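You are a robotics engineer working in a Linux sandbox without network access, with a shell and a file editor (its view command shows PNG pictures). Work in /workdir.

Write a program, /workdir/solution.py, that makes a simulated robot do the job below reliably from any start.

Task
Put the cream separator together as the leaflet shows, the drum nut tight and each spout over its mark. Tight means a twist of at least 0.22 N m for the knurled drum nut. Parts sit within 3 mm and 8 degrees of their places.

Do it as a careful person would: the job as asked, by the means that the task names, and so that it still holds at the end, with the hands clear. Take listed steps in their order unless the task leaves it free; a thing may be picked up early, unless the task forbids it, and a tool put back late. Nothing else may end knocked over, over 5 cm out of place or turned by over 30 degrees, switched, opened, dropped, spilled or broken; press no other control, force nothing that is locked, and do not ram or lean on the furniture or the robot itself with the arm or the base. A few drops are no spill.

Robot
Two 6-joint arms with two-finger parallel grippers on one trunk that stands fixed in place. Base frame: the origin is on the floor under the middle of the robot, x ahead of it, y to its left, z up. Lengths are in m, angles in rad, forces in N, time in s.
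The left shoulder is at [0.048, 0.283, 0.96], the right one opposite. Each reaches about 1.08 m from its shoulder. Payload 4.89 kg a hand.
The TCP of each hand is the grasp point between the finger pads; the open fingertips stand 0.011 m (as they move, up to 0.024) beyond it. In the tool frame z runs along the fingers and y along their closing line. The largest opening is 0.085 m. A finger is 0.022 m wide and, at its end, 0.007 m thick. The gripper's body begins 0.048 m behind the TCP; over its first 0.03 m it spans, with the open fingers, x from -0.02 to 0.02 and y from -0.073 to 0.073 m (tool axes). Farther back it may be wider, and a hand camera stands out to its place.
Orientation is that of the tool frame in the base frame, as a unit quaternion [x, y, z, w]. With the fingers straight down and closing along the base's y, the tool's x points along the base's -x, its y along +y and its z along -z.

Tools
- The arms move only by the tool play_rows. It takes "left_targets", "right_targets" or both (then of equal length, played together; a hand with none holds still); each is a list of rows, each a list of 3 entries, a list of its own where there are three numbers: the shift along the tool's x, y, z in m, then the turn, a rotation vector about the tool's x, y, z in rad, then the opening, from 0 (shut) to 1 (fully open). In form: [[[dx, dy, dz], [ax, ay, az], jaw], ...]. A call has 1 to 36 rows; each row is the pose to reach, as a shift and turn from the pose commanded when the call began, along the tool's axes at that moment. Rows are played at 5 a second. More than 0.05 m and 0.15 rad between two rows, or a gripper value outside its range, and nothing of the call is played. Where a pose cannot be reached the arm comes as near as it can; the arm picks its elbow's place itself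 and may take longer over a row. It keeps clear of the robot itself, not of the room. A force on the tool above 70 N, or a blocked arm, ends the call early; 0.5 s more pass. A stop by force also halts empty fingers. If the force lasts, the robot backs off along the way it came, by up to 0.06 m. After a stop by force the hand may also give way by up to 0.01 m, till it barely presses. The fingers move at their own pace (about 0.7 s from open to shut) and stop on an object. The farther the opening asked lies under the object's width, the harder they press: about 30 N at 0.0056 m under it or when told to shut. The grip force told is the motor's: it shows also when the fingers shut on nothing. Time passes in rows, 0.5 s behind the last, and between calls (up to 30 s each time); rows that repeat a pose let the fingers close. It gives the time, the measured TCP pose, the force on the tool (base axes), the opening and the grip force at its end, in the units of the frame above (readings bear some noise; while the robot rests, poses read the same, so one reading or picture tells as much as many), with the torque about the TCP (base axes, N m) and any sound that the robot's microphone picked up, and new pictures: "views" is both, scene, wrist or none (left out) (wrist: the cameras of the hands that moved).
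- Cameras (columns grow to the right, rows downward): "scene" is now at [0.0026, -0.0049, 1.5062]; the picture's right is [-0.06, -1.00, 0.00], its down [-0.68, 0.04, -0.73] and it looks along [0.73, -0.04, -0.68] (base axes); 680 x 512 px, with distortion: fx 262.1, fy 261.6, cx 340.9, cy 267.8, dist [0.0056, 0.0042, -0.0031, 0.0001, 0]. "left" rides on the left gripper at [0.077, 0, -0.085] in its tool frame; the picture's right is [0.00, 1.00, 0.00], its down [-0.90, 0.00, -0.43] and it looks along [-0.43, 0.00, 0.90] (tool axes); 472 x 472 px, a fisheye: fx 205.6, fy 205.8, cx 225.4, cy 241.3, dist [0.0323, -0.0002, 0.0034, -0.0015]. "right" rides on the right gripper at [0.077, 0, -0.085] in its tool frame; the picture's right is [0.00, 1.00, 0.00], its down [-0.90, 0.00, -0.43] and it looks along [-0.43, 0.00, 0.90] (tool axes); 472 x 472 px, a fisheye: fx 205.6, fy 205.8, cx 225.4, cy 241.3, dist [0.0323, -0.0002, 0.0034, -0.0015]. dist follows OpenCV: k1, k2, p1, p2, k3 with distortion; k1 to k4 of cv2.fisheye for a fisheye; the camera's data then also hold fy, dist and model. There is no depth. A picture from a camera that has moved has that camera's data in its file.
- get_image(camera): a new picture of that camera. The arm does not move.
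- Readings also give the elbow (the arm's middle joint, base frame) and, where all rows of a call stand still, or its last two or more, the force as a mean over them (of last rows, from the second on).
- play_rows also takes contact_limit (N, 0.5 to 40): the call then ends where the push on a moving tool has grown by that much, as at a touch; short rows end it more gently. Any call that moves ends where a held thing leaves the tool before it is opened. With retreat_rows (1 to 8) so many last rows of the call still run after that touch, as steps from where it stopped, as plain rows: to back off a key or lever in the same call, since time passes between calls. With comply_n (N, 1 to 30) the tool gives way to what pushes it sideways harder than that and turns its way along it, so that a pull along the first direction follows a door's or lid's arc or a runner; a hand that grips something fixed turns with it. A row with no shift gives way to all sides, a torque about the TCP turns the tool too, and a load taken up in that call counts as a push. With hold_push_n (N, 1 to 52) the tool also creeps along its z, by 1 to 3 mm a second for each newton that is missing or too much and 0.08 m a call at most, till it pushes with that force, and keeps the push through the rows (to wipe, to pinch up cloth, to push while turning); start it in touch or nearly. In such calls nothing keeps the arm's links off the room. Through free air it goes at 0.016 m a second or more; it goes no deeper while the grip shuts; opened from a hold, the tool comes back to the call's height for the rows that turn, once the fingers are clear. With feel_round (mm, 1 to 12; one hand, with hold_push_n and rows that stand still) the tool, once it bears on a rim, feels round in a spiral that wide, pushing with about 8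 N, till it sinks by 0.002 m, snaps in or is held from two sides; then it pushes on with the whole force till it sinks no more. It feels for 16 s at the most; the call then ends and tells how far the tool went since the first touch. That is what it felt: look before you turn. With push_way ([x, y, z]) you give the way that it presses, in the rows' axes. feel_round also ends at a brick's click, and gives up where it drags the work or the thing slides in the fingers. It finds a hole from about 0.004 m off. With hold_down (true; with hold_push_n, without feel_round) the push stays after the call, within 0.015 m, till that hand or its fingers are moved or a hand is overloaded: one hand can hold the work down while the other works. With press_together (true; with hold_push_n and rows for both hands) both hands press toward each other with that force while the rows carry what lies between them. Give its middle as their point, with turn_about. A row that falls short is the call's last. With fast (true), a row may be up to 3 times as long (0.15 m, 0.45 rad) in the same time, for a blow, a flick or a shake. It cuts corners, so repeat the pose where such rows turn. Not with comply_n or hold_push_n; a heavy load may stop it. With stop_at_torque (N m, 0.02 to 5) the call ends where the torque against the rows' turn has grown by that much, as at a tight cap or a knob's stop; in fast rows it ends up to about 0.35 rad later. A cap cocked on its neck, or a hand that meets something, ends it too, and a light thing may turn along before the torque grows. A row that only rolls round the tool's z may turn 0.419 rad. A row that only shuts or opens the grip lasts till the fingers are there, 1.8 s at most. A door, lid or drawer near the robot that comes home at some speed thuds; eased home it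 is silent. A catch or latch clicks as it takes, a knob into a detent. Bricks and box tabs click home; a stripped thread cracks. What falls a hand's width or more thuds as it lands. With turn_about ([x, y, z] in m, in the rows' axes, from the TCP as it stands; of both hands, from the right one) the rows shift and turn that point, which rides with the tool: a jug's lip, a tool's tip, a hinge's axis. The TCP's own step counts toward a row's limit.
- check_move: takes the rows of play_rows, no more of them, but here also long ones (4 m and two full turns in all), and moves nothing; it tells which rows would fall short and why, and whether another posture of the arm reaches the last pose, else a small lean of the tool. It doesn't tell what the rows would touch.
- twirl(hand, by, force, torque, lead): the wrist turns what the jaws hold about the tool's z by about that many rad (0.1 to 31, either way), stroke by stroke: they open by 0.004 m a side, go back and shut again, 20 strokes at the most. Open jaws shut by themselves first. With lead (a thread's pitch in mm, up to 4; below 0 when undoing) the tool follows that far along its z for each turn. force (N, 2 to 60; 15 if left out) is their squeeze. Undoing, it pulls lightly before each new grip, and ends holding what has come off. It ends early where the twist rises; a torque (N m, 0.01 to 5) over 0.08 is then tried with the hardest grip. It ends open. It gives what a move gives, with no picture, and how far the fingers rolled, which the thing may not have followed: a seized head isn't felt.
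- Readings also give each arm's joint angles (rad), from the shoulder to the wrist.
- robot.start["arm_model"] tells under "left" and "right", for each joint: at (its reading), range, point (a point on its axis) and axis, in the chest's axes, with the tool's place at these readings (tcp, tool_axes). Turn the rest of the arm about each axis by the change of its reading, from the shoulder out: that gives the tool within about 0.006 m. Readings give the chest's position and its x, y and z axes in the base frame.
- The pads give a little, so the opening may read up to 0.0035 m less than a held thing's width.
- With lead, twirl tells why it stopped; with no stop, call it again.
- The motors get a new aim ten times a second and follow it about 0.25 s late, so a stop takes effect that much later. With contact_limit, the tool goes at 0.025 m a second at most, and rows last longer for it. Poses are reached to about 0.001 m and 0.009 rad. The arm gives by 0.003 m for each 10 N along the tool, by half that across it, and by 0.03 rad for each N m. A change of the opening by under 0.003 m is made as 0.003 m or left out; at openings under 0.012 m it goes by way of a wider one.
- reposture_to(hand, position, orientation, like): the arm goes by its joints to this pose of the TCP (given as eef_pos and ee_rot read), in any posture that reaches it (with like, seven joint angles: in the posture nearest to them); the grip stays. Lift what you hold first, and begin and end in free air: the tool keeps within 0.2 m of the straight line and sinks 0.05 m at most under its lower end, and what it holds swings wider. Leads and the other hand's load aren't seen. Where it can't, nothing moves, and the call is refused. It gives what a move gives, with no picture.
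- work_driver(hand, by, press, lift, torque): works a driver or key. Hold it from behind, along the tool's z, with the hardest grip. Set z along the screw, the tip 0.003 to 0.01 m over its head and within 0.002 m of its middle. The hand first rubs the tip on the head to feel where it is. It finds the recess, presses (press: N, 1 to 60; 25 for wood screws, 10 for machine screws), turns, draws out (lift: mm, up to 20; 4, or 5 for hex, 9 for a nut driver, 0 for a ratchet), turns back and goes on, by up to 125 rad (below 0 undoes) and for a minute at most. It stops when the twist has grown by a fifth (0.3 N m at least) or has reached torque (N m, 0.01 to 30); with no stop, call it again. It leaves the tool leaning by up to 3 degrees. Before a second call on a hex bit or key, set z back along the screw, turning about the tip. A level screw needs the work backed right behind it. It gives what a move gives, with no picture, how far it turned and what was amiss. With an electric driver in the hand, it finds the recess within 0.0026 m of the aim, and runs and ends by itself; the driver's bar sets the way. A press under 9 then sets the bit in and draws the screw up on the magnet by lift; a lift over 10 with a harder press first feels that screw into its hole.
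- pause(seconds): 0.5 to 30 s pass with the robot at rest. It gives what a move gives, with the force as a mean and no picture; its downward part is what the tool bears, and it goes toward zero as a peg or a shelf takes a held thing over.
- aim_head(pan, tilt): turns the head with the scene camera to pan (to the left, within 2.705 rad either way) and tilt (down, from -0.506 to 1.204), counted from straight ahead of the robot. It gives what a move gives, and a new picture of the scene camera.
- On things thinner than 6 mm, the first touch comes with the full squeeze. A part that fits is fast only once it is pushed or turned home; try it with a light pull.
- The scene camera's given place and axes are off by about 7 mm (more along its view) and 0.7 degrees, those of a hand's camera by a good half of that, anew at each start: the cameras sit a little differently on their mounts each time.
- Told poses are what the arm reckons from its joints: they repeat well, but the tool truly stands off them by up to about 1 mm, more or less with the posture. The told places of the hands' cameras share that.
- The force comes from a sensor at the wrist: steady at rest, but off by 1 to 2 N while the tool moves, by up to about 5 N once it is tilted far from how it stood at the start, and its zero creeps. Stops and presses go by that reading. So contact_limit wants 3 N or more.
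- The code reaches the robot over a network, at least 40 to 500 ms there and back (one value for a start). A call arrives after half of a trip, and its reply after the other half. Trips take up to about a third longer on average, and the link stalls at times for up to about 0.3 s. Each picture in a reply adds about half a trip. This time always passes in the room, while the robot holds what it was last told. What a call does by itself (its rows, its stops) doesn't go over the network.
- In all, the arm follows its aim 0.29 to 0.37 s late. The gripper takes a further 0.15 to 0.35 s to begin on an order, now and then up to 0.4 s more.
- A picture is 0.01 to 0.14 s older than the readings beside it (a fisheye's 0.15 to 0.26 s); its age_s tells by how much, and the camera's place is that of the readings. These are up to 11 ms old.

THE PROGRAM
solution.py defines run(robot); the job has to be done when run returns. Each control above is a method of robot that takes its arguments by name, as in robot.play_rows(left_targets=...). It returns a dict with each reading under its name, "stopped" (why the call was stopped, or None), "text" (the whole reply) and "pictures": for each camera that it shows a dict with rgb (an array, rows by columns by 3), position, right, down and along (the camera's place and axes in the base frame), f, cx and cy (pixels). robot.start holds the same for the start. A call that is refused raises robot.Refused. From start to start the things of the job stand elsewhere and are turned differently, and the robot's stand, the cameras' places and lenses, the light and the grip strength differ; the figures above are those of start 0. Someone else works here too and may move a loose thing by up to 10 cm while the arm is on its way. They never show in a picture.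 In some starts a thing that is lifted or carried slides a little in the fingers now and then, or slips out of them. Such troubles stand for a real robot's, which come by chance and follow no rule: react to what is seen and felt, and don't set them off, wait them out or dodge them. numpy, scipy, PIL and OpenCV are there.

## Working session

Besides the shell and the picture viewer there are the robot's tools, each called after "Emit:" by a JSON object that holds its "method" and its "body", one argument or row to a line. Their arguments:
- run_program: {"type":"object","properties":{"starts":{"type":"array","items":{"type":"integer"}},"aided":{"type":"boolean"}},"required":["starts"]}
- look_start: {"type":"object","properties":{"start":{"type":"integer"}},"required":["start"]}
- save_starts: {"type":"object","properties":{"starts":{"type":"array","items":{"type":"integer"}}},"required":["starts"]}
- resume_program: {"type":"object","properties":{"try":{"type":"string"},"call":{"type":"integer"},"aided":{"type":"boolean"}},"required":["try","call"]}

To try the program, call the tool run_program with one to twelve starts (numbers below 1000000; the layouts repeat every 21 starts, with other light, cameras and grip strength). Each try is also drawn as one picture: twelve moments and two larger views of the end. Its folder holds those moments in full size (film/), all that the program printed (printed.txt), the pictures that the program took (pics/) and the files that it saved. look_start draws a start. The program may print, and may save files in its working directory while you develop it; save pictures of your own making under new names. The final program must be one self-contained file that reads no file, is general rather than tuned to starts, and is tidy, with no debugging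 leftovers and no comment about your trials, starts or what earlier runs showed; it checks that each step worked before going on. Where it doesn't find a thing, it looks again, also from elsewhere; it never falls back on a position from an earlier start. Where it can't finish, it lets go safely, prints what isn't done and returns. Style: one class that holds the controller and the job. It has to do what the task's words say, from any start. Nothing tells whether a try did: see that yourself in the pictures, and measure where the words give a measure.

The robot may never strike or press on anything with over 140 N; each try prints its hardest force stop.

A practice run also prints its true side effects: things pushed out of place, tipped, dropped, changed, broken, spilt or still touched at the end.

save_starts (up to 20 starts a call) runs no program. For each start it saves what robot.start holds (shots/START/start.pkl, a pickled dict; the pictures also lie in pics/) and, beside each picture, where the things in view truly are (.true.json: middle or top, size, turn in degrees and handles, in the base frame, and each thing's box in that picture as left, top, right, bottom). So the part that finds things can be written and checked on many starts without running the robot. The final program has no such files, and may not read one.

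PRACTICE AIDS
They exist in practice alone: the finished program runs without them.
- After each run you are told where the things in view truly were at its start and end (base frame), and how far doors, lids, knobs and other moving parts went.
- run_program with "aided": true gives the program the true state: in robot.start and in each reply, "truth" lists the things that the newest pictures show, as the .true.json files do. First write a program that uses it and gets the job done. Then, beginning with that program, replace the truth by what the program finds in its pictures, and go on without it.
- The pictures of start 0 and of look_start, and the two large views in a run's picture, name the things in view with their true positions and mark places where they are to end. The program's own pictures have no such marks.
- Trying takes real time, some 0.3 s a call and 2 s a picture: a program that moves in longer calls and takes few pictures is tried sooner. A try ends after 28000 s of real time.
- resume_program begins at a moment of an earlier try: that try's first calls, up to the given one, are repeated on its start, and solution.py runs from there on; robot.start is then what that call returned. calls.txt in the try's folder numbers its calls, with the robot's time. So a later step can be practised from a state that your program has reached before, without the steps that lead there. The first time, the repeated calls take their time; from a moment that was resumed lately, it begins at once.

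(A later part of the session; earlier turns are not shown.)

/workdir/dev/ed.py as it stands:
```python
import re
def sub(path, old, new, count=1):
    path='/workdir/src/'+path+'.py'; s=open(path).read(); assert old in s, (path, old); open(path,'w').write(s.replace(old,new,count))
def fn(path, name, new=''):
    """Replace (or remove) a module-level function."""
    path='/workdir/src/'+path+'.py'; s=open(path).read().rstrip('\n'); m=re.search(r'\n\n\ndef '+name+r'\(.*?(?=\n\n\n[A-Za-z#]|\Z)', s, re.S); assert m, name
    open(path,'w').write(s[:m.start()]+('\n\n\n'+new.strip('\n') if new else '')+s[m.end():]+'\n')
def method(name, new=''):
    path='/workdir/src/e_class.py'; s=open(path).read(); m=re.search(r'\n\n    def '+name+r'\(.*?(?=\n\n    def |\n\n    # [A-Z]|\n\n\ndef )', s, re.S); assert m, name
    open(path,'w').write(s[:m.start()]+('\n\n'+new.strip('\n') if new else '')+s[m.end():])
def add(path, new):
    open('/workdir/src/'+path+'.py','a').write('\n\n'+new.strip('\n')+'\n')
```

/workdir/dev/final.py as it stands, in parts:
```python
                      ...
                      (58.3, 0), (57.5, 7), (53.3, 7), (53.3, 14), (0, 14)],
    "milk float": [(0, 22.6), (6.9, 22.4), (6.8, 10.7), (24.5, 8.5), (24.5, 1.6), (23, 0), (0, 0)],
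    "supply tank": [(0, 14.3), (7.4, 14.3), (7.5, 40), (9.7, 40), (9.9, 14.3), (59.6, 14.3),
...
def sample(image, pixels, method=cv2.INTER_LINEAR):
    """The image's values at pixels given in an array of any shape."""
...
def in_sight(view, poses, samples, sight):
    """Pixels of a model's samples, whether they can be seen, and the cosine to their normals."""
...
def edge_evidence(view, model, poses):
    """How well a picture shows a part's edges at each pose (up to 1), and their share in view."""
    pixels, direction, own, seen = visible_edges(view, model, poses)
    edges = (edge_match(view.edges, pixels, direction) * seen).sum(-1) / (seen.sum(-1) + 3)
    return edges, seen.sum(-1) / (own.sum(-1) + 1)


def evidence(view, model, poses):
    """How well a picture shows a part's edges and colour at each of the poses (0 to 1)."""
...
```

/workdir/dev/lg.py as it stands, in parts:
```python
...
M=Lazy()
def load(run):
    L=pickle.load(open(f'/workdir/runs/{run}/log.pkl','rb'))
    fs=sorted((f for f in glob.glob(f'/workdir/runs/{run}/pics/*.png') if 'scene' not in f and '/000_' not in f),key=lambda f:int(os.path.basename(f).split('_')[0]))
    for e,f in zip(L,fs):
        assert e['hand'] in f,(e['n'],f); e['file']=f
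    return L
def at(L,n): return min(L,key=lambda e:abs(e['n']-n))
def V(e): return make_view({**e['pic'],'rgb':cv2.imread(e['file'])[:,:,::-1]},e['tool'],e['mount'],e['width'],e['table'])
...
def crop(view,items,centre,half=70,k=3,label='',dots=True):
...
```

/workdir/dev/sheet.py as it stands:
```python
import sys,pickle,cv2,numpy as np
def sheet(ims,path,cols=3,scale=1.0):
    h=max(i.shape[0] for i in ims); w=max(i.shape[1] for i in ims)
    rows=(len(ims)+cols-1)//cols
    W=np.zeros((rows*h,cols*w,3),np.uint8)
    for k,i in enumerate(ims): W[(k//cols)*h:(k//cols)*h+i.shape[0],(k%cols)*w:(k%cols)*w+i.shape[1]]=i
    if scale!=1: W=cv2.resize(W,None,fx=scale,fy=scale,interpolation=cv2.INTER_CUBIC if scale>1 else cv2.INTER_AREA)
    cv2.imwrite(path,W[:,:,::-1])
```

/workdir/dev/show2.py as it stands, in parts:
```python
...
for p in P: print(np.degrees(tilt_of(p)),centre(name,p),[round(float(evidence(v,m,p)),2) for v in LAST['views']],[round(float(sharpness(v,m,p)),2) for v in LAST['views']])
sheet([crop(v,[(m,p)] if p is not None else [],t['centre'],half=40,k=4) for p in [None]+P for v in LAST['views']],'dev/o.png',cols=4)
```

```bash
cd /workdir && sed -n 1,420p src/c_funcs.py
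```

```text
class StepFailed(Exception):
    """A step cannot be done or did not come out as it should."""


def pose_of(position=(0, 0, 0), yaw=0.0, pitch=0.0, roll=0.0):
    pose = np.eye(4)
    pose[:3, :3] = Rotation.from_euler("ZYX", [yaw, pitch, roll]).as_matrix()
    pose[:3, 3] = position
    return pose


def nudge(change):
    """The pose for a shift and a rotation vector, or a stack of poses for a stack of them."""
    change = np.asarray(change, float)
    poses = shifted(np.eye(4), change[..., :3])
    turns = Rotation.from_rotvec(change[..., 3:6].reshape(-1, 3)).as_matrix()
    poses[..., :3, :3] = turns.reshape(change.shape[:-1] + (3, 3))
    return poses


def change_between(start, end):
    """Shift and rotation vector from one pose to another, along the first one's axes."""
    step = np.linalg.inv(start) @ end
    return np.r_[step[:3, 3], Rotation.from_matrix(step[:3, :3]).as_rotvec()]


def shifted(pose, shift):
    """Poses moved along the base's axes; either argument may be a stack."""
    addition = np.zeros(np.shape(shift)[:-1] + (4, 4))
    addition[..., :3, 3] = shift
    return pose + addition


def transform(poses, points):
    return points @ np.swapaxes(poses[..., :3, :3], -1, -2) + poses[..., None, :3, 3]


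def unit(vectors):
    return vectors / (np.linalg.norm(vectors, axis=-1, keepdims=True) + 1e-12)


def some(rows, count):
    """That many rows, evenly picked."""
    return rows[np.linspace(0, len(rows) - 1, count).astype(int)]


def wrap(angle):
    return (angle + np.pi) % (2 * np.pi) - np.pi


def yaw_of(pose):
    return np.arctan2(pose[1, 0], pose[0, 0])


def tilt_of(pose):
    return np.arccos(np.clip(pose[2, 2], -1, 1))


PADS = pose_of(0.012 * UP)
FLIP = np.diag([-1.0, 1.0, -1.0, 1.0])
CAMERA_MOUNT = pose_of(CAMERA_PLACE, pitch=-CAMERA_PITCH) @ pose_of(yaw=np.pi / 2)


def tool_pose(position, yaw=0.0, lean=0.0):
    """Fingers down, leaning toward the heading yaw; the camera is behind them."""
    return pose_of(position, yaw, -lean) @ FLIP


def fingertip(opening):
    """How far the fingertips stand beyond the TCP."""
    return 0.0243 - 0.05715 * (1 - np.sqrt(1 - (opening / 0.1143 - 0.096) ** 2))


def ring(radius, height, count):
    """Points round a circle, with their outward and their tangent directions."""
    angle = (np.arange(count) + 0.5) * 2 * np.pi / count
    outward = np.column_stack([np.cos(angle), np.sin(angle), 0 * angle])
    return radius * outward + height * UP, outward, np.cross(UP, outward)


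def sight_table(outline, points):
    """For each point, whether the part's own body lets it be seen, by elevation and azimuth."""
    solid = np.zeros((480, 400), np.uint8)
    cv2.fillPoly(solid, [np.round(outline * 4000 + (0, 8)).astype(np.int32)], 1)
    solid = cv2.erode(np.hstack([solid[:, ::-1], solid]), np.ones((3, 3), np.uint8))[:, 400:]
    elevation, azimuth = np.meshgrid((np.arange(18) + 0.5) * np.pi / 18 - np.pi / 2,
                                     (np.arange(32) + 0.5) * np.pi / 16 - np.pi, indexing="ij")
    rays = np.stack([np.cos(elevation) * np.cos(azimuth), np.cos(elevation) * np.sin(azimuth),
                     np.sin(elevation)], -1).astype(np.float32)
    hidden = np.zeros((len(points), 18, 32), bool)
    size = np.hypot(2 * outline[:, 0].max(), outline[:, 1].max())
    for distance in np.r_[np.arange(1.5, 12, 1.5) * MM, np.arange(12 * MM, size, 2.5 * MM)]:
        at = (points.astype(np.float32)[:, None, None] + np.float32(distance) * rays) * 4000
        hidden |= solid[np.clip(at[..., 2] + 8.5, 0, 479).astype(int),
                        np.clip(np.hypot(at[..., 0], at[..., 1]) + 0.5, 0, 399).astype(int)] > 0
    return ~hidden


def resting_tilts(outline):
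    """The tilts at which a part rests on a table, each with the tilt from which it falls back."""
    section = np.zeros((480, 400), np.uint8)
    cv2.fillPoly(section, [np.round(outline * 4000).astype(np.int32)], 1)
    middle = np.average(np.arange(480), weights=section @ np.arange(400)) / 4000
    tilts = np.radians(np.arange(0, 180.1, 0.5))
    height = (np.outer(np.sin(tilts), outline[:, 0])
              - np.outer(np.cos(tilts), outline[:, 1] - middle)).max(1)
    turns = np.diff(np.sign(np.r_[-1, np.diff(height), 1]))
    return list(zip(tilts[turns > 0], np.r_[tilts[turns < 0], np.pi]))


def build_model(name):
    """Edge samples, colour samples and a cloud of surface points of a part, in its own frame.

    An edge sample with a normal lies on a smooth wall and shows only where that is seen edge-on.
    """
    outline = np.array(OUTLINES[name], float) * MM
    edges, faces, cloud = [], [], []
    for before, start, end in zip(np.roll(outline, 1, 0), outline, np.roll(outline, -1, 0)):
        length = np.linalg.norm(end - start)
        along = (end - start) / length
        if start[0] > 0 and along @ unit(start - before) < 0.9:
            points, _, tangent = ring(*start, int(np.clip(start[0] * 1200, 20, 48)))
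            edges.append(np.hstack([points, tangent, 0 * points]))
        if max(start[0], end[0]) == 0:
            continue
        count = int(np.ceil(length / 0.005))
        for share in np.arange(count) / count:
            radius, height = start + share * (end - start)
            cloud.append(ring(radius, height, int(radius * 1300) + 1)[0])
        count = int(length / 0.008)
        for share in (np.arange(count) + 0.5) / max(count, 1):
            radius, height = start + share * (end - start)
            points, outward, _ = ring(radius, height, 18)
            normal = -along[1] * outward + along[0] * UP
            if along[1] < -0.5:
                edges.append(np.hstack([points, along[0] * outward + along[1] * UP, normal]))
            points, outward, _ = ring(radius, height, 8)
            faces.append(np.hstack([points, -along[1] * outward + along[0] * UP]))
    if "spout" in name:
        ends = np.array(CHANNEL) * MM
        for share in np.linspace(0.08, 0.96, 12):
            x, top, bottom = ends[0] + share * (ends[1] - ends[0])
            faces.append([[x, 0, bottom + 2 * MM, *UP], [x, 0, bottom, *-UP]])
            for y in np.array([-1, 1]) * CHANNEL_HALF_WIDTH * MM:
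                edges.append([[x, y, top, 1, 0, 0, 0, 0, 0]])
                cloud.append([[x, y, top]])
            for along, across in product((-1.5, 1.5), np.linspace(-1, 1, 7) * CHANNEL_HALF_WIDTH):
                cloud.append([[x + along * MM, across * MM, bottom]])
    edges, faces, cloud = np.vstack(edges), np.vstack(faces), np.vstack(cloud)
    return SimpleNamespace(name=name, edges=edges, faces=faces, cloud=cloud,
                           edge_sight=sight_table(outline, edges[:, :3]),
                           face_sight=sight_table(outline, faces[:, :3]),
                           radius=outline[:, 0].max(), height=outline[:, 1].max(),
                           rests=resting_tilts(outline))


def altered(original, **changes):
    return SimpleNamespace(**{**vars(original), **changes})


def reduced(model, edges, faces):
    """The model with only the chosen edge and colour samples."""
    return altered(model, edges=model.edges[edges], edge_sight=model.edge_sight[edges],
                   faces=model.faces[faces], face_sight=model.face_sight[faces])


def ring_and_channel(model):
    """A model split into its round body and what stands out from that."""
    edges, faces = (np.hypot(*samples[:, :2].T) > model.radius + 2 * MM
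                    for samples in (model.edges, model.faces))
    return reduced(model, ~edges, ~faces), reduced(model, edges, faces)


def laid_down(model, poses):
    """The poses moved to where the part lies on the table with its middle over the origin."""
    poses = shifted(poses, -(poses @ (0, 0, model.height / 2, 1))[..., :3])
    return shifted(poses, (TABLE - transform(poses, model.cloud)[..., 2].min(-1))[..., None] * UP)


def project(view, points):
    """Pixels of points in the base frame, and their distances from the camera."""
    local = (points - view.camera[:3, 3]) @ view.camera[:3, :3]
    flat = np.hypot(local[..., 0], local[..., 1]) + 1e-9
    if view.fisheye:
        angle = np.arctan2(flat, local[..., 2])
        radial = angle * np.polyval(np.r_[view.dist[::-1], 1], angle ** 2)
    else:
        slope = flat / np.maximum(local[..., 2], 1e-3)
        radial = slope * np.polyval([view.dist[1], view.dist[0], 1], slope ** 2)
    pixels = local[..., :2] * (radial / flat)[..., None] * view.focal + view.centre
    return pixels, np.hypot(flat, local[..., 2])


def sample(image, pixels, method=cv2.INTER_LINEAR):
    """The image's values at pixels given in an array of any shape."""
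    flat = pixels.reshape(-1, 2).astype(np.float32)
    grid = np.zeros((len(flat) // 1024 + 1, 1024, 2), np.float32)
    grid.reshape(-1, 2)[:len(flat)] = flat
    values = cv2.remap(image, grid, None, method).reshape((-1,) + image.shape[2:])
    return values[:len(flat)].reshape(pixels.shape[:-1] + image.shape[2:])


def unhidden(view, points):
    """Pixels of points in the base frame, and whether nothing known hides them."""
    pixels, distance = project(view, points)
    return pixels, sample(view.depth, pixels, cv2.INTER_NEAREST) > distance


def hand_depth(view, opening):
    """For each pixel of a hand's camera, how far it sees before hand or lens rim end it."""
    rows, columns = np.mgrid[:view.rgb.shape[0], :view.rgb.shape[1]]
    flat = (np.dstack([columns, rows]) - view.centre) / view.focal
    radial = np.linalg.norm(flat, axis=2, keepdims=True) + 1e-9
    angle = radial / (1 + view.dist[0] * radial ** 2)
    mount = np.linalg.inv(view.tool) @ view.camera
    rays = np.dstack([flat / radial * np.sin(angle), np.cos(angle)]) @ mount[:3, :3].T
    inverse = (1 / (rays + 1e-9)).astype(np.float32)
    half, tip = opening / 2, fingertip(opening)
    boxes = [((-0.04, -0.075, -0.12), (0.04, 0.075, -0.058))]
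    for side in (-1, 1):
        for width, inner, outer, top, bottom in (
                (0.0125, half - 0.0015, half + 0.009, tip - 0.04, tip + 0.0015),
                (0.01, half, half + 0.016, tip - 0.04, tip - 0.005),
                (0.017, half - 0.003, half + 0.035, tip - 0.06, tip - 0.035),
                (0.021, min(half, half / 2 + 0.002), 0.075, -0.07, tip - 0.048)):
            low, high = sorted((side * inner, side * outer))
            boxes.append(((-width, low, top), (width, high, bottom)))
    depth = np.where(radial[..., 0] < 1.11, 9, 0).astype(np.float32)
    for corners in boxes:
        first, second = ((corner - mount[:3, 3]).astype(np.float32) * inverse for corner in corners)
        enter, leave = np.minimum(first, second).max(2), np.maximum(first, second).min(2)
        depth = np.where((enter < leave) & (enter > 0), np.minimum(depth, enter), depth)
    return depth


def tint(rgb, table):
    """Colours against the table's, as log ratios: lightness, red-green, yellow-blue."""
    red, green, blue = np.moveaxis(np.log((rgb + 8) / (table + 8)), -1, 0)
    return np.stack([(red + green + blue) / 3, red - green, (red + green) / 2 - blue], -1)


def make_view(picture, tool=None, mount=None, opening=0.0, table=None):
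    """A picture with its camera's pose, its edge directions and its colours against the table.

    table is the table's colour in an earlier picture of the same camera.
    """
    view = SimpleNamespace(
        rgb=picture["rgb"].astype(np.float32), tool=tool, fisheye=picture["model"] == "fisheye",
        dist=np.array(picture["dist"]), focal=np.array([picture["f"], picture["fy"]]),
        centre=np.array([picture["cx"], picture["cy"]]), camera=np.eye(4))
    if tool is None:
        view.camera[:3] = np.column_stack(
            [picture[key] for key in ("right", "down", "along", "position")])
        view.depth = np.full(view.rgb.shape[:2], 9, np.float32)
    else:
        view.camera = tool @ mount
        view.depth = hand_depth(view, opening)
    smooth = cv2.GaussianBlur(view.rgb, (0, 0), 0.7)
    spots = np.mgrid[0.62:1.05:0.015, -0.5:0.5:0.015, TABLE:TABLE + 1].reshape(3, -1).T
    pixels, free = unhidden(view, spots)
    colours = sample(smooth, pixels)[free]
    if table is not None:
        alike = (np.abs(tint(colours, table)) < (0.4, 0.07, 0.07)).all(1)
        colours = np.vstack([colours[alike], np.tile(table, (60, 1))])
    view.table = np.median(colours, 0)
    view.colour = tint(smooth, view.table)
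    view.tone = np.sqrt((smooth + 4) / (view.table.mean() + 4))
    across, down = (cv2.Sobel(view.tone, cv2.CV_32F, *order) / 8 for order in ((1, 0), (0, 1)))
    doubled = np.dstack([(across ** 2 - down ** 2).sum(2), (2 * across * down).sum(2)])
    view.edges = doubled / (np.linalg.norm(doubled, axis=2, keepdims=True) + 0.035 ** 2)
    return view


def in_sight(view, poses, samples, sight):
    """Pixels of a model's samples, whether they can be seen, and the cosine to their normals."""
    pixels, free = unhidden(view, transform(poses, samples[:, :3]))
    eye = ((view.camera[:3, 3] - poses[..., :3, 3])[..., None, :] @ poses[..., :3, :3])
    ray = unit(eye - samples[:, :3])
    elevation = np.minimum((np.arcsin(ray[..., 2]) / np.pi + 0.5) * 18, 17).astype(int)
    azimuth = ((np.arctan2(ray[..., 1], ray[..., 0]) / np.pi + 1) * 16).astype(int) % 32
    own = sight[np.arange(len(samples)), elevation, azimuth]
    return pixels, own, free, (ray * samples[:, -3:]).sum(-1)


def visible_edges(view, model, poses):
    """Pixels and directions of the edge samples, which face the camera and which are unhidden."""
    pixels, own, free, facing = in_sight(view, poses, model.edges, model.edge_sight)
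    ahead, _ = project(view, transform(poses, model.edges[:, :3] + MM * model.edges[:, 3:6]))
    own = own & (np.abs(facing) < 0.18)
    return pixels, unit(ahead - pixels), own, own & free


def colour_match(name, colours):
    mean, spread = np.array(COLOURS[name])
    return np.exp(-0.5 * (((colours - mean) / spread) ** 2).sum(-1) / 3)


def edge_match(edges, pixels, direction):
    """Near 1 where a picture has an edge in that direction, near -1 where it has one across it."""
    found = sample(edges, pixels)
    x, y = direction[..., 0], direction[..., 1]
    return found[..., 0] * (y * y - x * x) - found[..., 1] * 2 * x * y


def edge_evidence(view, model, poses):
    """How well a picture shows a part's edges at each pose (up to 1), and their share in view."""
    pixels, direction, own, seen = visible_edges(view, model, poses)
    edges = (edge_match(view.edges, pixels, direction) * seen).sum(-1) / (seen.sum(-1) + 3)
    return edges, seen.sum(-1) / (own.sum(-1) + 1)


def evidence(view, model, poses):
    """How well a picture shows a part's edges and colour at each of the poses (0 to 1)."""
    edges, share = edge_evidence(view, model, poses)
    pixels, facing, free, cosine = in_sight(view, poses, model.faces, model.face_sight)
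    weight = facing * free * np.maximum(cosine, 0)
    colour = (colour_match(model.name, sample(view.colour, pixels)) * weight).sum(-1)
    return np.maximum(edges, 0) * colour / (weight.sum(-1) + 0.1) * np.minimum(share / 0.6, 1)


def nearest_edges(view, model, pose, reach):
    """For the part's edge samples: indices, the picture's nearest edges, their normals, weights."""
    pixels, direction, _, seen = visible_edges(view, model, pose)
    index = np.flatnonzero(seen)
    pixels, direction = pixels[index], direction[index]
    normal = direction[:, ::-1] * (1, -1)
    offsets = np.arange(-reach - 0.5, reach + 0.51, 0.125)
    line = pixels[:, None] + offsets[:, None] * normal[:, None]
    tone = sum(sample(view.tone, line + step * direction[:, None], cv2.INTER_CUBIC)
               for step in (-0.7, 0.7)) / 2
    slope, offsets = np.linalg.norm(tone[:, 8:] - tone[:, :-8], axis=2), offsets[4:-4]
    peak = np.zeros_like(slope)
    peak[:, 1:-1] = slope[:, 1:-1] * (slope[:, 1:-1] >= np.maximum(slope[:, 2:], slope[:, :-2]))
    best = (peak * np.exp(-(offsets / reach) ** 2)).argmax(1)
    strength = peak[np.arange(len(best)), best]
    weight = np.clip((strength - 0.025) / 0.1, 0, 1)
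    return index, pixels + offsets[best][:, None] * normal, normal, np.sqrt(weight)


def fit_edges(sightings, spread, reaches=(2.5, 1.5, 1.0)):
    """The unknowns that lay models on the pictures' edges.

    sightings(unknowns) lists (view, model, pose); spread is how far off zero they may be.
    """
    spread = np.asarray(spread, float)
    scaled = np.zeros(len(spread))

    def misfit(values, matches):
        errors = [((project(view, transform(pose, model.edges[index, :3]))[0] - pixels)
                   * normal).sum(1) * weight
                  for (view, model, pose), (index, pixels, normal, weight)
                  in zip(sightings(values * spread), matches)]
        errors = np.concatenate(errors) / 0.4
        return np.r_[errors / (1 + errors ** 2) ** 0.25, 1.5 * values]

    for reach in reaches:
        matches = [nearest_edges(*sighting, reach) for sighting in sightings(scaled * spread)]
        scaled = least_squares(misfit, scaled, args=(matches,), max_nfev=6).x
    return scaled * spread


def poses_round(pose, span, step, heights=(0,)):
    """The pose shifted over a square grid."""
    line = np.arange(-span, span + step / 2, step)
    shifts = np.stack(np.meshgrid(line, line, heights), -1).reshape(-1, 3)
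    return shifted(pose, shifts)


def support(views, model, poses):
    """The evidence of several pictures: mostly the best one's, a little the second's."""
    scores = np.sort([evidence(view, model, poses) for view in views], axis=0)[::-1]
    return scores[0] if len(views) == 1 else 0.7 * scores[0] + 0.3 * scores[1]


def scores_of(views, model, poses):
    return np.concatenate([support(views, model, poses[first:first + 400])
                           for first in range(0, len(poses), 400)])


def best_pose(views, model, poses):
    scores = scores_of(views, model, poses)
    return poses[scores.argmax()], scores.max()


def fit_mount(views, mount, model, housing):
    """The camera's true mount and the housing's pose, from pictures of it all round."""
    middle, sighted = np.array([0, 0, model.height, 1]), []
    for view in views:
        depths = np.arange(-6, 7)[:, None, None] * 0.003 * unit((housing - view.camera)[:3, 3])
        poses = shifted(poses_round(housing, 0.015, 0.003), depths[::2]).reshape(-1, 4, 4)
        pose, _ = best_pose([blurred(view)], model, poses)
        poses = shifted(poses_round(pose, 0.002, MM), depths / 2).reshape(-1, 4, 4)
        pose, _ = best_pose([view], model, poses)
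        sighted.append(np.linalg.inv(view.camera) @ pose @ middle)
    spread = np.r_[0.004, 0.004, 0.008, [0.005] * 3, 0.02, 0.02]

    def misfit(change):
        place = shifted(housing, [*change[6:], 0]) @ middle
        errors = [(np.linalg.inv(view.tool @ mount @ nudge(change)) @ place - seen)[:3]
                  / (0.0005, 0.0005, 0.0015) for view, seen in zip(views, sighted)]
        return np.r_[np.concatenate(errors), change / spread]

    rough = least_squares(misfit, np.zeros(8), loss="soft_l1", x_scale=spread).x

    def sightings(change):
        for view in views:
            view.camera = view.tool @ mount @ nudge(rough + change)
            yield view, model, shifted(housing, [*(rough + change)[6:], 0])

    change = fit_edges(sightings, spread / 2, (1.5, 1.5, 1.0, 1.0))
    return mount @ nudge(rough + change), list(sightings(change))[0][2]


def turned(pose, yaws, pivot=None):
    """The pose turned by each of the angles about the vertical through pivot, or its own origin."""
    centre = shifted(np.eye(4), pose[:3, 3] if pivot is None else pivot)
    return spun(centre, yaws) @ np.linalg.inv(centre) @ pose
```

```bash
cd /workdir && cat dev/lg.py; cat dev/off.py; cat dev/ed2.py; ls runs/030_start17 runs/030_start17/pics | head -30
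```

```text
import sys,pickle,time,os,glob,json; sys.path.insert(0,'/workdir/dev')
exec(''.join(open(f'/workdir/src/{f}.py').read() for f in ('a_head','b_colours','b_job','c_funcs','d_kin')))
from sheet import sheet
np.set_printoptions(precision=2,suppress=True,linewidth=200)
class Lazy(dict):
    def __missing__(s,k): s[k]=build_model(k); return s[k]
M=Lazy()
def load(run):
    L=pickle.load(open(f'/workdir/runs/{run}/log.pkl','rb'))
    fs=sorted((f for f in glob.glob(f'/workdir/runs/{run}/pics/*.png') if 'scene' not in f and '/000_' not in f),key=lambda f:int(os.path.basename(f).split('_')[0]))
    for e,f in zip(L,fs):
        assert e['hand'] in f,(e['n'],f); e['file']=f
    return L
def at(L,n): return min(L,key=lambda e:abs(e['n']-n))
def V(e): return make_view({**e['pic'],'rgb':cv2.imread(e['file'])[:,:,::-1]},e['tool'],e['mount'],e['width'],e['table'])
def tt(e,name):
    for t in e['truth'] or []:
        if t['name'].endswith(name): return t
def tp(e,name):
    t=tt(e,name)
    if t:
        c=np.array(t['centre'][:2])
        if 'spout' in name:
            a=np.radians(t['yaw']); c=c+0.036*np.array([-np.sin(a),np.cos(a)])
        return pose_of([*c,t['foot_top_z'][0]],np.radians(t['yaw']-90))
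def crop(view,items,centre,half=70,k=3,label='',dots=True):
    c=np.round(project(view,np.array(centre)[None])[0][0]).astype(int)
    A=np.array([[k,0,-(c[0]-half)*k+(k-1)/2],[0,k,-(c[1]-half)*k+(k-1)/2]],float)
    im=cv2.warpAffine(np.clip(view.rgb,0,255).astype(np.uint8),A,(int(2*half*k),int(2*half*k)),flags=cv2.INTER_CUBIC)
    for j,(m,pose) in enumerate(items):
        px,d,own,seen=visible_edges(view,m,pose)
        for q in px[seen]@A[:,:2].T+A[:,2]: cv2.circle(im,(int(q[0]*16),int(q[1]*16)),18,[(255,0,255),(0,255,0),(255,255,0)][j%3],-1,cv2.LINE_AA,4)
    cv2.putText(im,label,(4,14),0,0.5,(255,255,255),1,cv2.LINE_AA)
    return im
exec(open('dev/lg.py').read())
exec(open('/workdir/src/e_class.py').read())
def job_for(poses, housing, seated):
    robot=SimpleNamespace(start=pickle.load(open(sorted(glob.glob('/workdir/shots/*/start.pkl'))[0],'rb')))
    j=SeparatorAssembler(robot); j.poses=dict(poses); j.housing=housing; j.seated=list(seated)
    j.table=ConvexHull([(0.55,-0.7),(0.55,0.7),(1.25,-0.7),(1.25,0.7)]).equations
    j.marks={'milk spout':np.radians(130),'cream spout':np.radians(-130)}
    j.leaflet=np.array([1.15,-0.2,TABLE])+np.mgrid[-0.015:0, -0.015:LEAFLET_WIDTH + 0.02:0.01, 0:LEAFLET_HEIGHT:0.01].reshape(3,-1).T
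    return j
exec(open('/workdir/dev/ed.py').read())
import glob
def anysub(old,new):
    for f in glob.glob('/workdir/src/*.py'):
        s=open(f).read()
        if old in s:
            assert s.count(old)==1,(f,old); open(f,'w').write(s.replace(old,new)); return
    raise SystemExit('missing '+old)
runs/030_start17:
calls.txt
film
film.png
log.pkl
pics
printed.txt
solution.py
trace.txt

runs/030_start17/pics:
1000_left.json
1000_left.png
1003_left.json
1003_left.png
1007_left.json
1007_left.png
1010_left.json
1010_left.png
1014_right.json
1014_right.png
1017_right.json
1017_right.png
1020_right.json
1020_right.png
1023_right.json
1023_right.png
1026_right.json
1026_right.png
1029_right.json
```

```bash
cd /workdir && sed -n 420,746p src/c_funcs.py
```

```text
def spun(pose, yaws):
    """The pose turned about the part's own axis by each of the angles."""
    return pose @ nudge(np.outer(yaws, (0, 0, 0, 0, 0, 1)))


def all_round(degrees):
    return np.radians(np.arange(0, 360, degrees))


def aim_channel(views, model, pose):
    """The pose, turned so that the part's channel, if any, lies where the pictures show it."""
    _, channel = ring_and_channel(model)
    return best_pose(views, channel, spun(pose, all_round(0.75)))[0] if len(channel.edges) else pose


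def find_mark(views, housing, name):
    """The direction from the housing's axis to a spout's label, and how well the label shows."""
    angles = np.radians(np.arange(0, 360, 0.5))
    outward = np.column_stack([np.cos(angles), np.sin(angles), 0 * angles])
    heights = np.arange(0.076, 0.098, 0.002)[:, None, None]
    wall = transform(housing, LABEL_RADIUS * outward + heights * UP)
    total, weights = 0, 1e-3
    for view in views:
        pixels, free = unhidden(view, wall)
        facing = (unit(view.camera[:3, 3] - wall) * outward).sum(-1)
        weight = np.maximum(facing - 0.15, 0) * free
        _, red, yellow = np.moveaxis(sample(view.colour, pixels), -1, 0)
        label = (red < 0.55) & ((yellow > 0.5) == (name == "cream spout"))
        total, weights = total + (label * weight).sum(0), weights + weight.sum(0)
    off = np.abs(wrap(angles - angles[:, None])) / LABEL_HALF_ANGLE
    inside, beside = off < 1, (off >= 1) & (off < 1.4)
    score = (inside / inside.sum(1) - beside / beside.sum(1)) @ (total / weights)
    return angles[score.argmax()], score.max()


def find_leaflet(view):
    """Points on an upright wall over the leaflet's foot, where paper follows on bare table."""
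    spots = np.moveaxis(np.mgrid[0.9:1.4:0.005, -0.6:0.6:0.005, TABLE:TABLE + 1][..., 0], 0, -1)
    colours = sample(view.colour, project(view, spots)[0])
    paper = ((colours[..., 0] > 0.05) & (colours[..., 1] > 0.1)).astype(np.float32)
    width = int(LEAFLET_WIDTH / 0.005)
    pattern = np.full((24, width + 16), -2, np.float32)
    pattern[8:, 8:-8] = 1
    score = cv2.matchTemplate(paper, pattern, cv2.TM_CCORR)
    row, column = np.unravel_index(score.argmax(), score.shape)
    wall = np.mgrid[-0.015:0, -0.015:LEAFLET_WIDTH + 0.02:0.01, 0:LEAFLET_HEIGHT:0.01]
    return spots[row + 8, column + 8] + wall.reshape(3, -1).T


def table_spots(step=0.004):
    """A grid of points at the table's height, as far as the arms can reach."""
    return np.moveaxis(np.mgrid[0.45:1.25:step, -0.85:0.85:step, TABLE:TABLE + 1][..., 0], 0, -1)


def find_table(view):
    """The corners of the table's top, as far as the arms can reach."""
    spots = table_spots()
    bare = (np.abs(sample(view.colour, project(view, spots)[0])) < (0.5, 0.06, 0.06)).all(-1)
    bare = cv2.morphologyEx(bare.astype(np.uint8), cv2.MORPH_OPEN, np.ones((7, 7)))
    _, patches = cv2.connectedComponents(bare)
    sizes = np.bincount(patches[bare > 0])
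    return ConvexHull(spots[sizes[patches] > 0.1 * sizes.max(), :2]).equations


def inset(table, points):
    """How far inside the table's edge the points lie."""
    return -(points[..., :2] @ table[:, :2].T + table[:, 2]).max(-1)


def relief_of(points):
    """A map of how high above the table these surface points reach."""
    relief = np.zeros((700, 500), np.float32)
    columns, rows = np.round((points[:, :2] + (0, 1.05)) / 0.003).astype(int).T
    np.maximum.at(relief, (rows.clip(0, 699), columns.clip(0, 499)), points[:, 2] - TABLE)
    return cv2.morphologyEx(relief, cv2.MORPH_CLOSE, np.ones((3, 3)))


def height_over(relief, points):
    ground = sample(relief, (points[..., :2] + (0, 1.05)) / 0.003, cv2.INTER_NEAREST)
    return points[..., 2] - TABLE - ground


def hidden_by(view, points, margin=0.008):
    """The view with all that lies over margin behind these surface points put out of sight."""
    pixels, distance = project(view, points)
    depth = np.full_like(view.depth, 9)
    columns, rows = np.round(pixels).astype(int).clip(0, len(depth) - 1).T
    np.minimum.at(depth, (rows, columns), distance + margin)
    depth = cv2.morphologyEx(depth, cv2.MORPH_OPEN, np.ones((7, 7)))
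    return altered(view, depth=np.minimum(view.depth, depth))


def without_edges_of(view, things):
    """The view with the edges that belong to these things, pairs of model and pose, left out."""
    free = np.ones(view.depth.shape, np.uint8)
    for model, pose in things:
        pixels, direction, _, seen = visible_edges(view, model, pose)
        edges = model.edges[seen & (edge_match(view.edges, pixels, direction) > 0.4)]
        ends = edges[:, None, :3] + np.array([[-0.003], [0.003]]) * edges[:, None, 3:6]
        pixels = project(view, transform(pose, ends))[0]
        cv2.polylines(free, list(np.round(pixels * 8).astype(np.int32)), False, 0, 2, shift=3)
    return altered(view, depth=view.depth * free, edges=view.edges * free[..., None])


def presence(views, name, points):
    """How well the pictures agree that the points have the part's colour, not the table's."""
    total, count = 0, 0.3
    for view in views:
        pixels, seen = unhidden(view, points)
        colours = sample(view.colour, pixels)
        foreign = 1 - np.exp(-0.5 * ((colours[..., 1:] / 0.06) ** 2).sum(-1))
        total, count = total + colour_match(name, colours) * foreign * seen, count + seen
    return total / count


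def likelihood_map(views, model, spots, ground):
    """For a grid of spots, how likely the part is to lie there, on the table or on the ground."""
    likely = np.max([presence(views, model.name, spots + (base + height)[..., None] * UP)
                     for base in (ground, 0 * ground) for height in (0.006, 0.015, 0.03)
                     if height < max(model.height, 0.016)], 0)
    return cv2.GaussianBlur(likely, (0, 0), 0.4 * model.radius / 0.004)


def refine(views, model, pose):
    """The exact pose of a part that rests near the given pose."""
    views = [view for view in views if edge_evidence(view, model, pose)[1] > 0.2]
    pivot = (pose @ (0, 0, model.height / 2, 1))[:3]
    has_heading = "spout" in model.name or abs(pose[2, 2]) < 0.99

    def moved(change):
        return shifted(turned(pose, change[2:], pivot)[0], (*change[:2], 0))

    if not views:
        return pose
    return moved(fit_edges(lambda change: [(view, model, moved(change)) for view in views],
                           (0.004, 0.004, 0.1 if has_heading else 1e-6)))


def search(views, model, spots):
    """The best pose for a part that stands upright at any of the spots, and its evidence."""
    above = altered(views[0], camera=pose_of((0.01, 0, 3), roll=np.pi))
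    _, seen, _, facing = in_sight(above, np.eye(4), model.faces, model.face_sight)
    faces = some(model.faces[seen * facing >= 0.4 * (seen * facing).max(), :3], 10)
    edges = some(model.edges[visible_edges(above, model, np.eye(4))[2]], 30)
    rough, best = [blurred(view) for view in views], np.zeros(len(spots))
    for view in rough:
        pixels, free = unhidden(view, spots[:, None] + faces)
        colour = colour_match(model.name, sample(view.colour, pixels)) * free
        colour = colour.sum(1) / np.maximum(free.sum(1), 6)
        keep = np.flatnonzero(colour > 0.25)
        pixels, ahead = (project(view, spots[keep, None] + edges[:, :3] + step * edges[:, 3:6])[0]
                         for step in (0, MM))
        agree = edge_match(view.edges, pixels, unit(ahead - pixels)).mean(1)
        best[keep] = np.maximum(best[keep], colour[keep] * agree)
    poses, found = shifted(np.eye(4), spots[np.argsort(-best)[:400]]), []
    for pose in poses[np.argsort(-scores_of(rough, model, poses))[:2]]:
        pose, _ = best_pose(views, model, poses_round(pose, 0.003, MM))
        pose = refine(views, model, aim_channel(views, model, pose))
        found.append((pose, support(views, model, pose)))
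    return max(found, key=lambda entry: entry[1])


def agreement(views, model, poses):
    """The evidence that all the pictures but the worst one give for each pose."""
    return np.concatenate([
        np.sort([evidence(view, model, batch) for view in views], axis=0)[1:].mean(0)
        for batch in np.array_split(poses, len(poses) // 1000 + 1)])


def sharpness(view, model, pose):
    """How exactly the part's edges lie on the picture's: about 1 for a true fit."""
    index, pixels, normal, weight = nearest_edges(view, model, pose, 2.5)
    off = ((pixels - project(view, transform(pose, model.edges[index, :3]))[0]) * normal).sum(1)
    return 2.5 * (weight ** 2 * np.exp(-(off / 0.6) ** 2)).sum() / (len(index) + 3)


def scattered(views, model, centre, relief, random, count=30000):
    """Random poses near centre where the part's colour shows: at rest, or lying on other things."""
    spots = table_spots()
    weights = likelihood_map(views, model, spots, -height_over(relief, spots)) ** 3 + 1e-9
    weights *= np.hypot(*np.moveaxis(spots - centre, -1, 0)[:2]) < 0.18
    places = random.choice(spots.reshape(-1, 3), count, p=weights.ravel() / weights.sum())
    resting = random.random(count) < 0.4
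    tilts = np.where(resting, random.choice(np.array(model.rests)[:, 0], count),
                     np.pi * random.random(count) ** 1.5)
    poses = shifted(np.eye(4), places + random.normal(size=(count, 3)) * (0.002, 0.002, 0))
    poses[:, :3, :3] = Rotation.from_euler(
        "ZY", np.column_stack([random.uniform(0, 2 * np.pi, count), tilts])).as_matrix()
    poses = shifted(poses, -poses[:, :3, 2] * model.height / 2)
    points = transform(poses, some(model.edges, 100)[:, :3])
    heights = np.where(resting[:, None], points[..., 2] - TABLE, height_over(relief, points))
    return shifted(poses, -heights.min(1)[:, None] * UP)


def poses_at_rest(model, tilt, place):
    """Poses of a part that lies on the table at that tilt, near the place and turned any way."""
    poses = turned(laid_down(model, pose_of(pitch=tilt)), all_round(12), (0, 0, 0))
    poses = shifted(poses, (*place[:2], 0))
    return np.concatenate([poses_round(pose, 0.004, 0.002) for pose in poses])


def fit_freely(views, model, pose):
    """The pose near the given one, shifted and tilted any way, that fits the pictures best."""
    change = fit_edges(lambda values: [(view, model, pose @ nudge(values)) for view in views],
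                       (0.003, 0.003, 0.003, 0.06, 0.06, 0.03))
    return pose @ nudge(change)


def plausibility(model, poses, relief, tolerance):
    """Near 1 for poses at rest on the table, a little less for poses that lie on other things."""
    points = transform(poses, some(model.edges, 100)[:, :3])
    tilts = np.arccos(poses[:, 2, 2].clip(-1, 1))
    off_rest = np.abs(tilts[:, None] - np.array(model.rests)[:, 0]).min(1) * 0.04
    if "spout" in model.name:  # Its channel may prop it up at any tilt.
        off_rest = np.minimum(off_rest, 0.7 * tolerance)
    resting = np.hypot(points[..., 2].min(1) - TABLE, off_rest)
    sunk = height_over(cv2.erode(relief, np.ones((3, 3))), points).min(1).clip(max=0)
    near = cv2.dilate(relief, np.ones((3, 3)))
    gap = height_over(np.where(near > 0, near, np.float32(-1)), points).min(1).clip(min=0)
    return np.maximum(1 / (1 + (resting / tolerance) ** 4) * (0.8 + 0.2 * (sunk > -tolerance)),
                      0.85 / (1 + (np.hypot(sunk, gap) / tolerance) ** 4))


def fittest(poses, scores, count):
    """That many of the best poses, some of them from each range of tilts."""
    ranges = np.digitize(poses[:, 2, 2], (-0.93, -0.6, 0.2, 0.9))
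    leads = [scores[ranges == index].max(initial=0) for index in range(5)]
    order = np.argsort(-scores)
    places = np.zeros(len(order))
    for index, lead in enumerate(leads):
        members = order[ranges[order] == index]
        places[members] = np.arange(len(members)) / (lead + 1e-3) ** 2
    return poses[np.argsort(places, kind="stable")[:count]]


def locate(views, model, centre, relief, guesses, random):
    """Poses for a part that lies near centre in any way at all, with the evidence for each.

    Many random poses climb toward better evidence in ever sharper pictures; the poorer drop out.
    The rests on the table at the best place and the best of each group of guesses join them.
    """
    body, _ = ring_and_channel(model)
    coarse = reduced(body, *(random.permutation(len(samples))[:count]
                             for samples, count in ((body.edges, 110), (body.faces, 30))))

    def rate(poses, step):
        rough = [blurred(view, 3 * step) for view in views]
        likely = plausibility(body, poses, relief, 0.003 + 0.005 * step)
        return agreement(rough, coarse, poses) * likely

    def best_of(group):
        return aim_channel(views, model, group[agreement(views, body, group).argmax()])

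    poses = scattered(views, body, centre, relief, random)
    scores, middle = rate(poses, 1), pose_of(model.height / 2 * UP)
    for count, step in ((300, 1), (150, 0.8), (80, 0.6), (40, 0.45), (24, 0.3), (16, 0.2)):
        steps = random.normal(size=(count, 40, 6)) * step * (0.004, 0.004, 0.004, 0.15, 0.15, 0)
        steps[:, 0] = 0
        moves = middle @ nudge(steps) @ np.linalg.inv(middle)
        poses = fittest(poses, scores, count)[:, None] @ moves
        scores = rate(poses.reshape(-1, 4, 4), step).reshape(count, -1)
        poses, scores = poses[np.arange(count), scores.argmax(1)], scores.max(1)
    place = (poses[scores.argmax()] @ middle)[:3, 3]
    resting = [refine(views, model, best_of(poses_at_rest(body, tilt, place)))
               for tilt, _ in model.rests]
    groups = [*fittest(poses, scores, 10)[:, None], *guesses]
    poses = np.array(resting + [fit_freely(views, model, best_of(group)) for group in groups])
    likely = plausibility(model, poses, relief, 0.004)
    likely[-len(guesses):] = 1
    sharp = np.sort([[sharpness(view, model, pose) for pose in poses] for view in views], axis=0)
    return poses, agreement(views, model, poses) * sharp[1:].mean(0) * likely


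def side_view(housing, yaw):
    """The tool's pose from which its camera looks along the heading yaw at the housing's wall."""
    tool = tool_pose(housing[:3, 3] + 0.1 * UP, yaw, 0.4)
    camera = tool @ CAMERA_MOUNT
    return shifted(tool, tool[:3, 3] - camera[:3, 3] - 0.26 * camera[:3, 2])


def blurred(view, width=1.2):
    """The view with its edges smeared out, for searches in coarse steps."""
    return altered(view, edges=(1 + 0.4 * width) * cv2.GaussianBlur(view.edges, (0, 0), width))


def as_seen(view, model, pose):
    """The model with only the edges that this picture shows, each laid exactly on the picture's."""
    index, pixels, normal, weight = nearest_edges(view, model, pose, 1.5)
    model = reduced(model, index, slice(None))
    points, eye = model.edges[:, :3], (np.linalg.inv(pose) @ view.camera)[:3, 3]
    across = MM * unit(np.cross(points - eye, model.edges[:, 3:6]))
    here, beside = (project(view, transform(pose, points + step * across))[0] for step in (0, 1))
    steps = ((pixels - here) * normal).sum(1) / ((beside - here) * normal).sum(1)
    points += across * steps[:, None]
    return reduced(model, weight > 0.4, slice(None))


def fit_pose(view, model, pose, frame, spread):
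    """The pose near the given one that fits the picture best, and the evidence of its edges.

    spread tells how far it may shift and turn along the axes of frame.
    """
    local = np.linalg.inv(frame) @ pose
    change = fit_edges(lambda values: [(view, model, frame @ nudge(values) @ local)], spread)
    pose = frame @ nudge(change) @ local
    return pose, edge_evidence(view, model, pose)[0]


def fit_slides(view, model, pose, pads, spread):
    """Fits for a held part that may have slid or swung far between the pads."""
    slides = nudge([spread * (x / 2, 0, z / 2, 0, 0.8 * pitch, 0)
                    for x, z, pitch in product(range(-5, 6), range(-3, 9), range(-8, 9))])
    poses, rough = pads @ slides @ np.linalg.inv(pads) @ pose, blurred(view)
    scores = np.concatenate([edge_evidence(rough, model, batch)[0]
                             for batch in np.array_split(poses, 8)])
    return [fit_pose(view, model, start, pads, spread) for start in poses[np.argsort(-scores)[:8]]]


def levelled(model, pose):
    """The pose with the part's y level where its shape allows, and stood up if it nearly stands."""
    if tilt_of(pose) < 0.12 and abs(pose[2, 3] - TABLE) < 0.005:
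        return pose_of((*pose[:2, 3], TABLE), yaw_of(pose))
    if "spout" in model.name:
        return pose
    return pose_of(pose[:3, 3], np.arctan2(pose[1, 2], pose[0, 2]), tilt_of(pose))
```

```bash
cd /workdir && cat > dev/fl3.py <<'EOF'
exec(open('dev/lg.py').read())
run='030_start17'
L=pickle.load(open(f'runs/{run}/log.pkl','rb'))
fs=sorted((f for f in glob.glob(f'runs/{run}/pics/*.png') if 'scene' not in f and '/000_' not in f),key=lambda f:int(os.path.basename(f).split('_')[0]))[-len(L):]
for e,f in zip(L,fs):
    assert e['hand'] in f; e['file']=f
m=M['milk float']; ims=[]
p=at(L,31)['poses']['milk float']
for n in (5,8,11,14,31):
    e=at(L,n); v=V(e)
    px,facing,free,cos=in_sight(v,p,m.faces,m.face_sight); w=facing*free*np.maximum(cos,0)
    c=sample(v.colour,px); print(e['n'],edge_evidence(v,m,p),evidence(v,m,p),(c*w[:,None]).sum(0)/w.sum())
    ims.append(crop(v,[(m,p)],p[:3,3],50,3,str(e['n'])))
cv2.imwrite('dev/o.png',np.hstack(ims)[:,:,::-1])
EOF
OMP_NUM_THREADS=1 python dev/fl3.py
```

```text
5 (np.float64(0.8498127181128249), np.float64(0.9855072463768116)) 0.762012694001977 [-0.32  0.77  1.06]
8 (np.float64(0.6976010648956245), np.float64(0.9857142857142858)) 0.57456145991553 [-0.28  0.67  1.13]
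11 (np.float64(0.6801295714131331), np.float64(0.9861111111111112)) 0.4299323380784862 [-0.36  0.77  1.35]
14 (np.float64(0.8253589646766234), np.float64(0.9855072463768116)) 0.6158084759889861 [-0.39  0.79  1.21]
31 (np.float64(0.6030368307450001), np.float64(0.9880952380952381)) 0.044607926581049936 [-1.41  0.66  0.71]
```

View /workdir/dev/o.png

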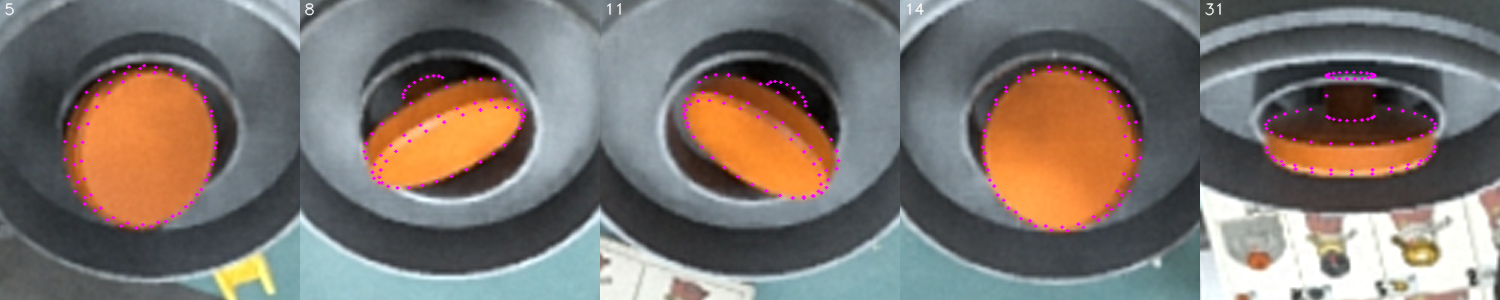

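```bash
cd /workdir && grep -A1 "FAILED.*not where it was" runs/0{1,2}*/trace.txt | grep sight | sed -E 's/runs.([0-9]+_start[0-9]+).trace.txt-//; s/ +/ /g' | cut -c1-150 | sort -t' ' -k1,1 | awk '{print}' | sed -E 's/^(#[0-9]+) t=[0-9]+ sight //' | sort -u | awk '{for(i=1;i<=NF;i++) if($i=="edge") print $(i+1), $0}' | sort -rn | head -24
```

```text
0.63 milk float ev 0.04 edge 0.63 [ 1.2 0. 183.1] tilt 141.5 yaw -26 true [ -4.9 3.7 143. ] tilt 141 yaw 17.0
0.62 milk float ev 0.05 edge 0.62 [ 1.2 0.4 183.3] tilt 141.9 yaw -27 true [ -4.9 3.7 143. ] tilt 141 yaw 17.0
0.54 milk float ev 0.11 edge 0.54 [ -4. 3.4 175.7] tilt 38.0 yaw -27 true [ -4.9 3.7 143. ] tilt 141 yaw 17.0
0.40 disc stack ev 0.12 edge 0.40 [-15.2 8.5 115.1] tilt 79.5 yaw 146 true [-34.7 21.3 70. ] tilt 80 yaw -208.0
0.39 tank tap ev 0.31 edge 0.39 [-156.9 -338.7 4.7] tilt 84.1 yaw 135 true [-189.2 -306.1 -10. ] tilt 85 yaw -245.0
0.35 tank tap ev 0.28 edge 0.35 [-156.3 -338.3 4.3] tilt 84.0 yaw 135 true [-189.2 -306.1 -10. ] tilt 85 yaw -245.0
0.35 milk spout ev 0.22 edge 0.35 [-214.7 -121.3 29.1] tilt 179.4 yaw -65 true [-208.1 -50. 0. ] tilt 180 yaw -95.0
0.33 milk spout ev 0.27 edge 0.33 [-216.6 -126.7 0. ] tilt 0.0 yaw 85 true [-208.1 -50. 0. ] tilt 180 yaw -95.0
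0.30 float chamber ev 0.21 edge 0.30 [ 57.3 -136. 37.7] tilt 172.1 yaw 38 true [ 55.5 -139.9 0. ] tilt 0 yaw -178.0
0.27 float chamber ev 0.22 edge 0.27 [ 57.4 -136.3 33.4] tilt 167.3 yaw 64 true [ 55.5 -139.9 0. ] tilt 0 yaw -178.0
0.25 drum nut ev 0.18 edge 0.25 [-132. -217.7 37.6] tilt 54.5 yaw 80 true [-28.1 24.3 93. ] tilt 49 yaw -234.0
0.22 float chamber ev 0.18 edge 0.22 [ 49.6 -135.9 34.8] tilt 169.6 yaw 135 true [ 55.5 -139.9 0. ] tilt 0 yaw -178.0
0.18 milk float ev 0.04 edge 0.18 [-17.2 125.1 0. ] tilt 0.0 yaw 0 true [-16.2 124.2 -12. ] tilt 141 yaw 7.0
0.18 drum nut ev 0.15 edge 0.18 [-128. -218.4 37.2] tilt 54.2 yaw 78 true [-28.1 24.3 93. ] tilt 49 yaw -234.0
0.13 milk float ev 0.03 edge 0.13 [-20.6 123.1 22. ] tilt 176.0 yaw -150 true [-16.2 124.2 -12. ] tilt 141 yaw 7.0
0.13 cream spout ev 0.05 edge 0.13 [-14. 155.5 0. ] tilt 0.0 yaw -111 true [ -6.8 165.8 -6. ] tilt 42 yaw -100.0
0.12 milk float ev 0.04 edge 0.12 [-20.6 123. 24.2] tilt 178.1 yaw -134 true [-16.2 124.2 -12. ] tilt 141 yaw 7.0
0.10 milk spout ev 0.07 edge 0.10 [251.8 39.5 63.5] tilt 113.7 yaw 173 true [-501.2 -117.6 -740. ] tilt 0 yaw 60.0
0.10 cream spout ev 0.05 edge 0.10 [-18.2 127.8 63.6] tilt 43.3 yaw -96 true [ -7.8 163.8 -7. ] tilt 42 yaw -100.0
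0.08 drum nut ev 0.05 edge 0.08 [-240.9 -174.5 17.8] tilt 89.1 yaw -1 true [ -0.4 -0.3 143. ] tilt 0 yaw -29.0
0.07 drum nut ev 0.05 edge 0.07 [-241.1 -212.8 17.8] tilt 89.1 yaw -1 true [ -0.4 -0.3 143. ] tilt 0 yaw -29.0
0.07 drum nut ev 0.05 edge 0.07 [-130.4 -223.3 44.2] tilt 53.8 yaw 80 true [-28.1 24.3 93. ] tilt 49 yaw -234.0
0.07 drum nut ev 0.02 edge 0.07 [153.1 810.3 19.2] tilt 85.9 yaw -175 true [ -77.8 -598.4 -747. ] tilt 90 yaw 42.0
0.02 supply tank ev 0.01 edge 0.02 [ 63.7 -402.6 0. ] tilt 0.0 yaw 0 true [ 83.3 -477.4 0. ] tilt 0 yaw -145.0
```

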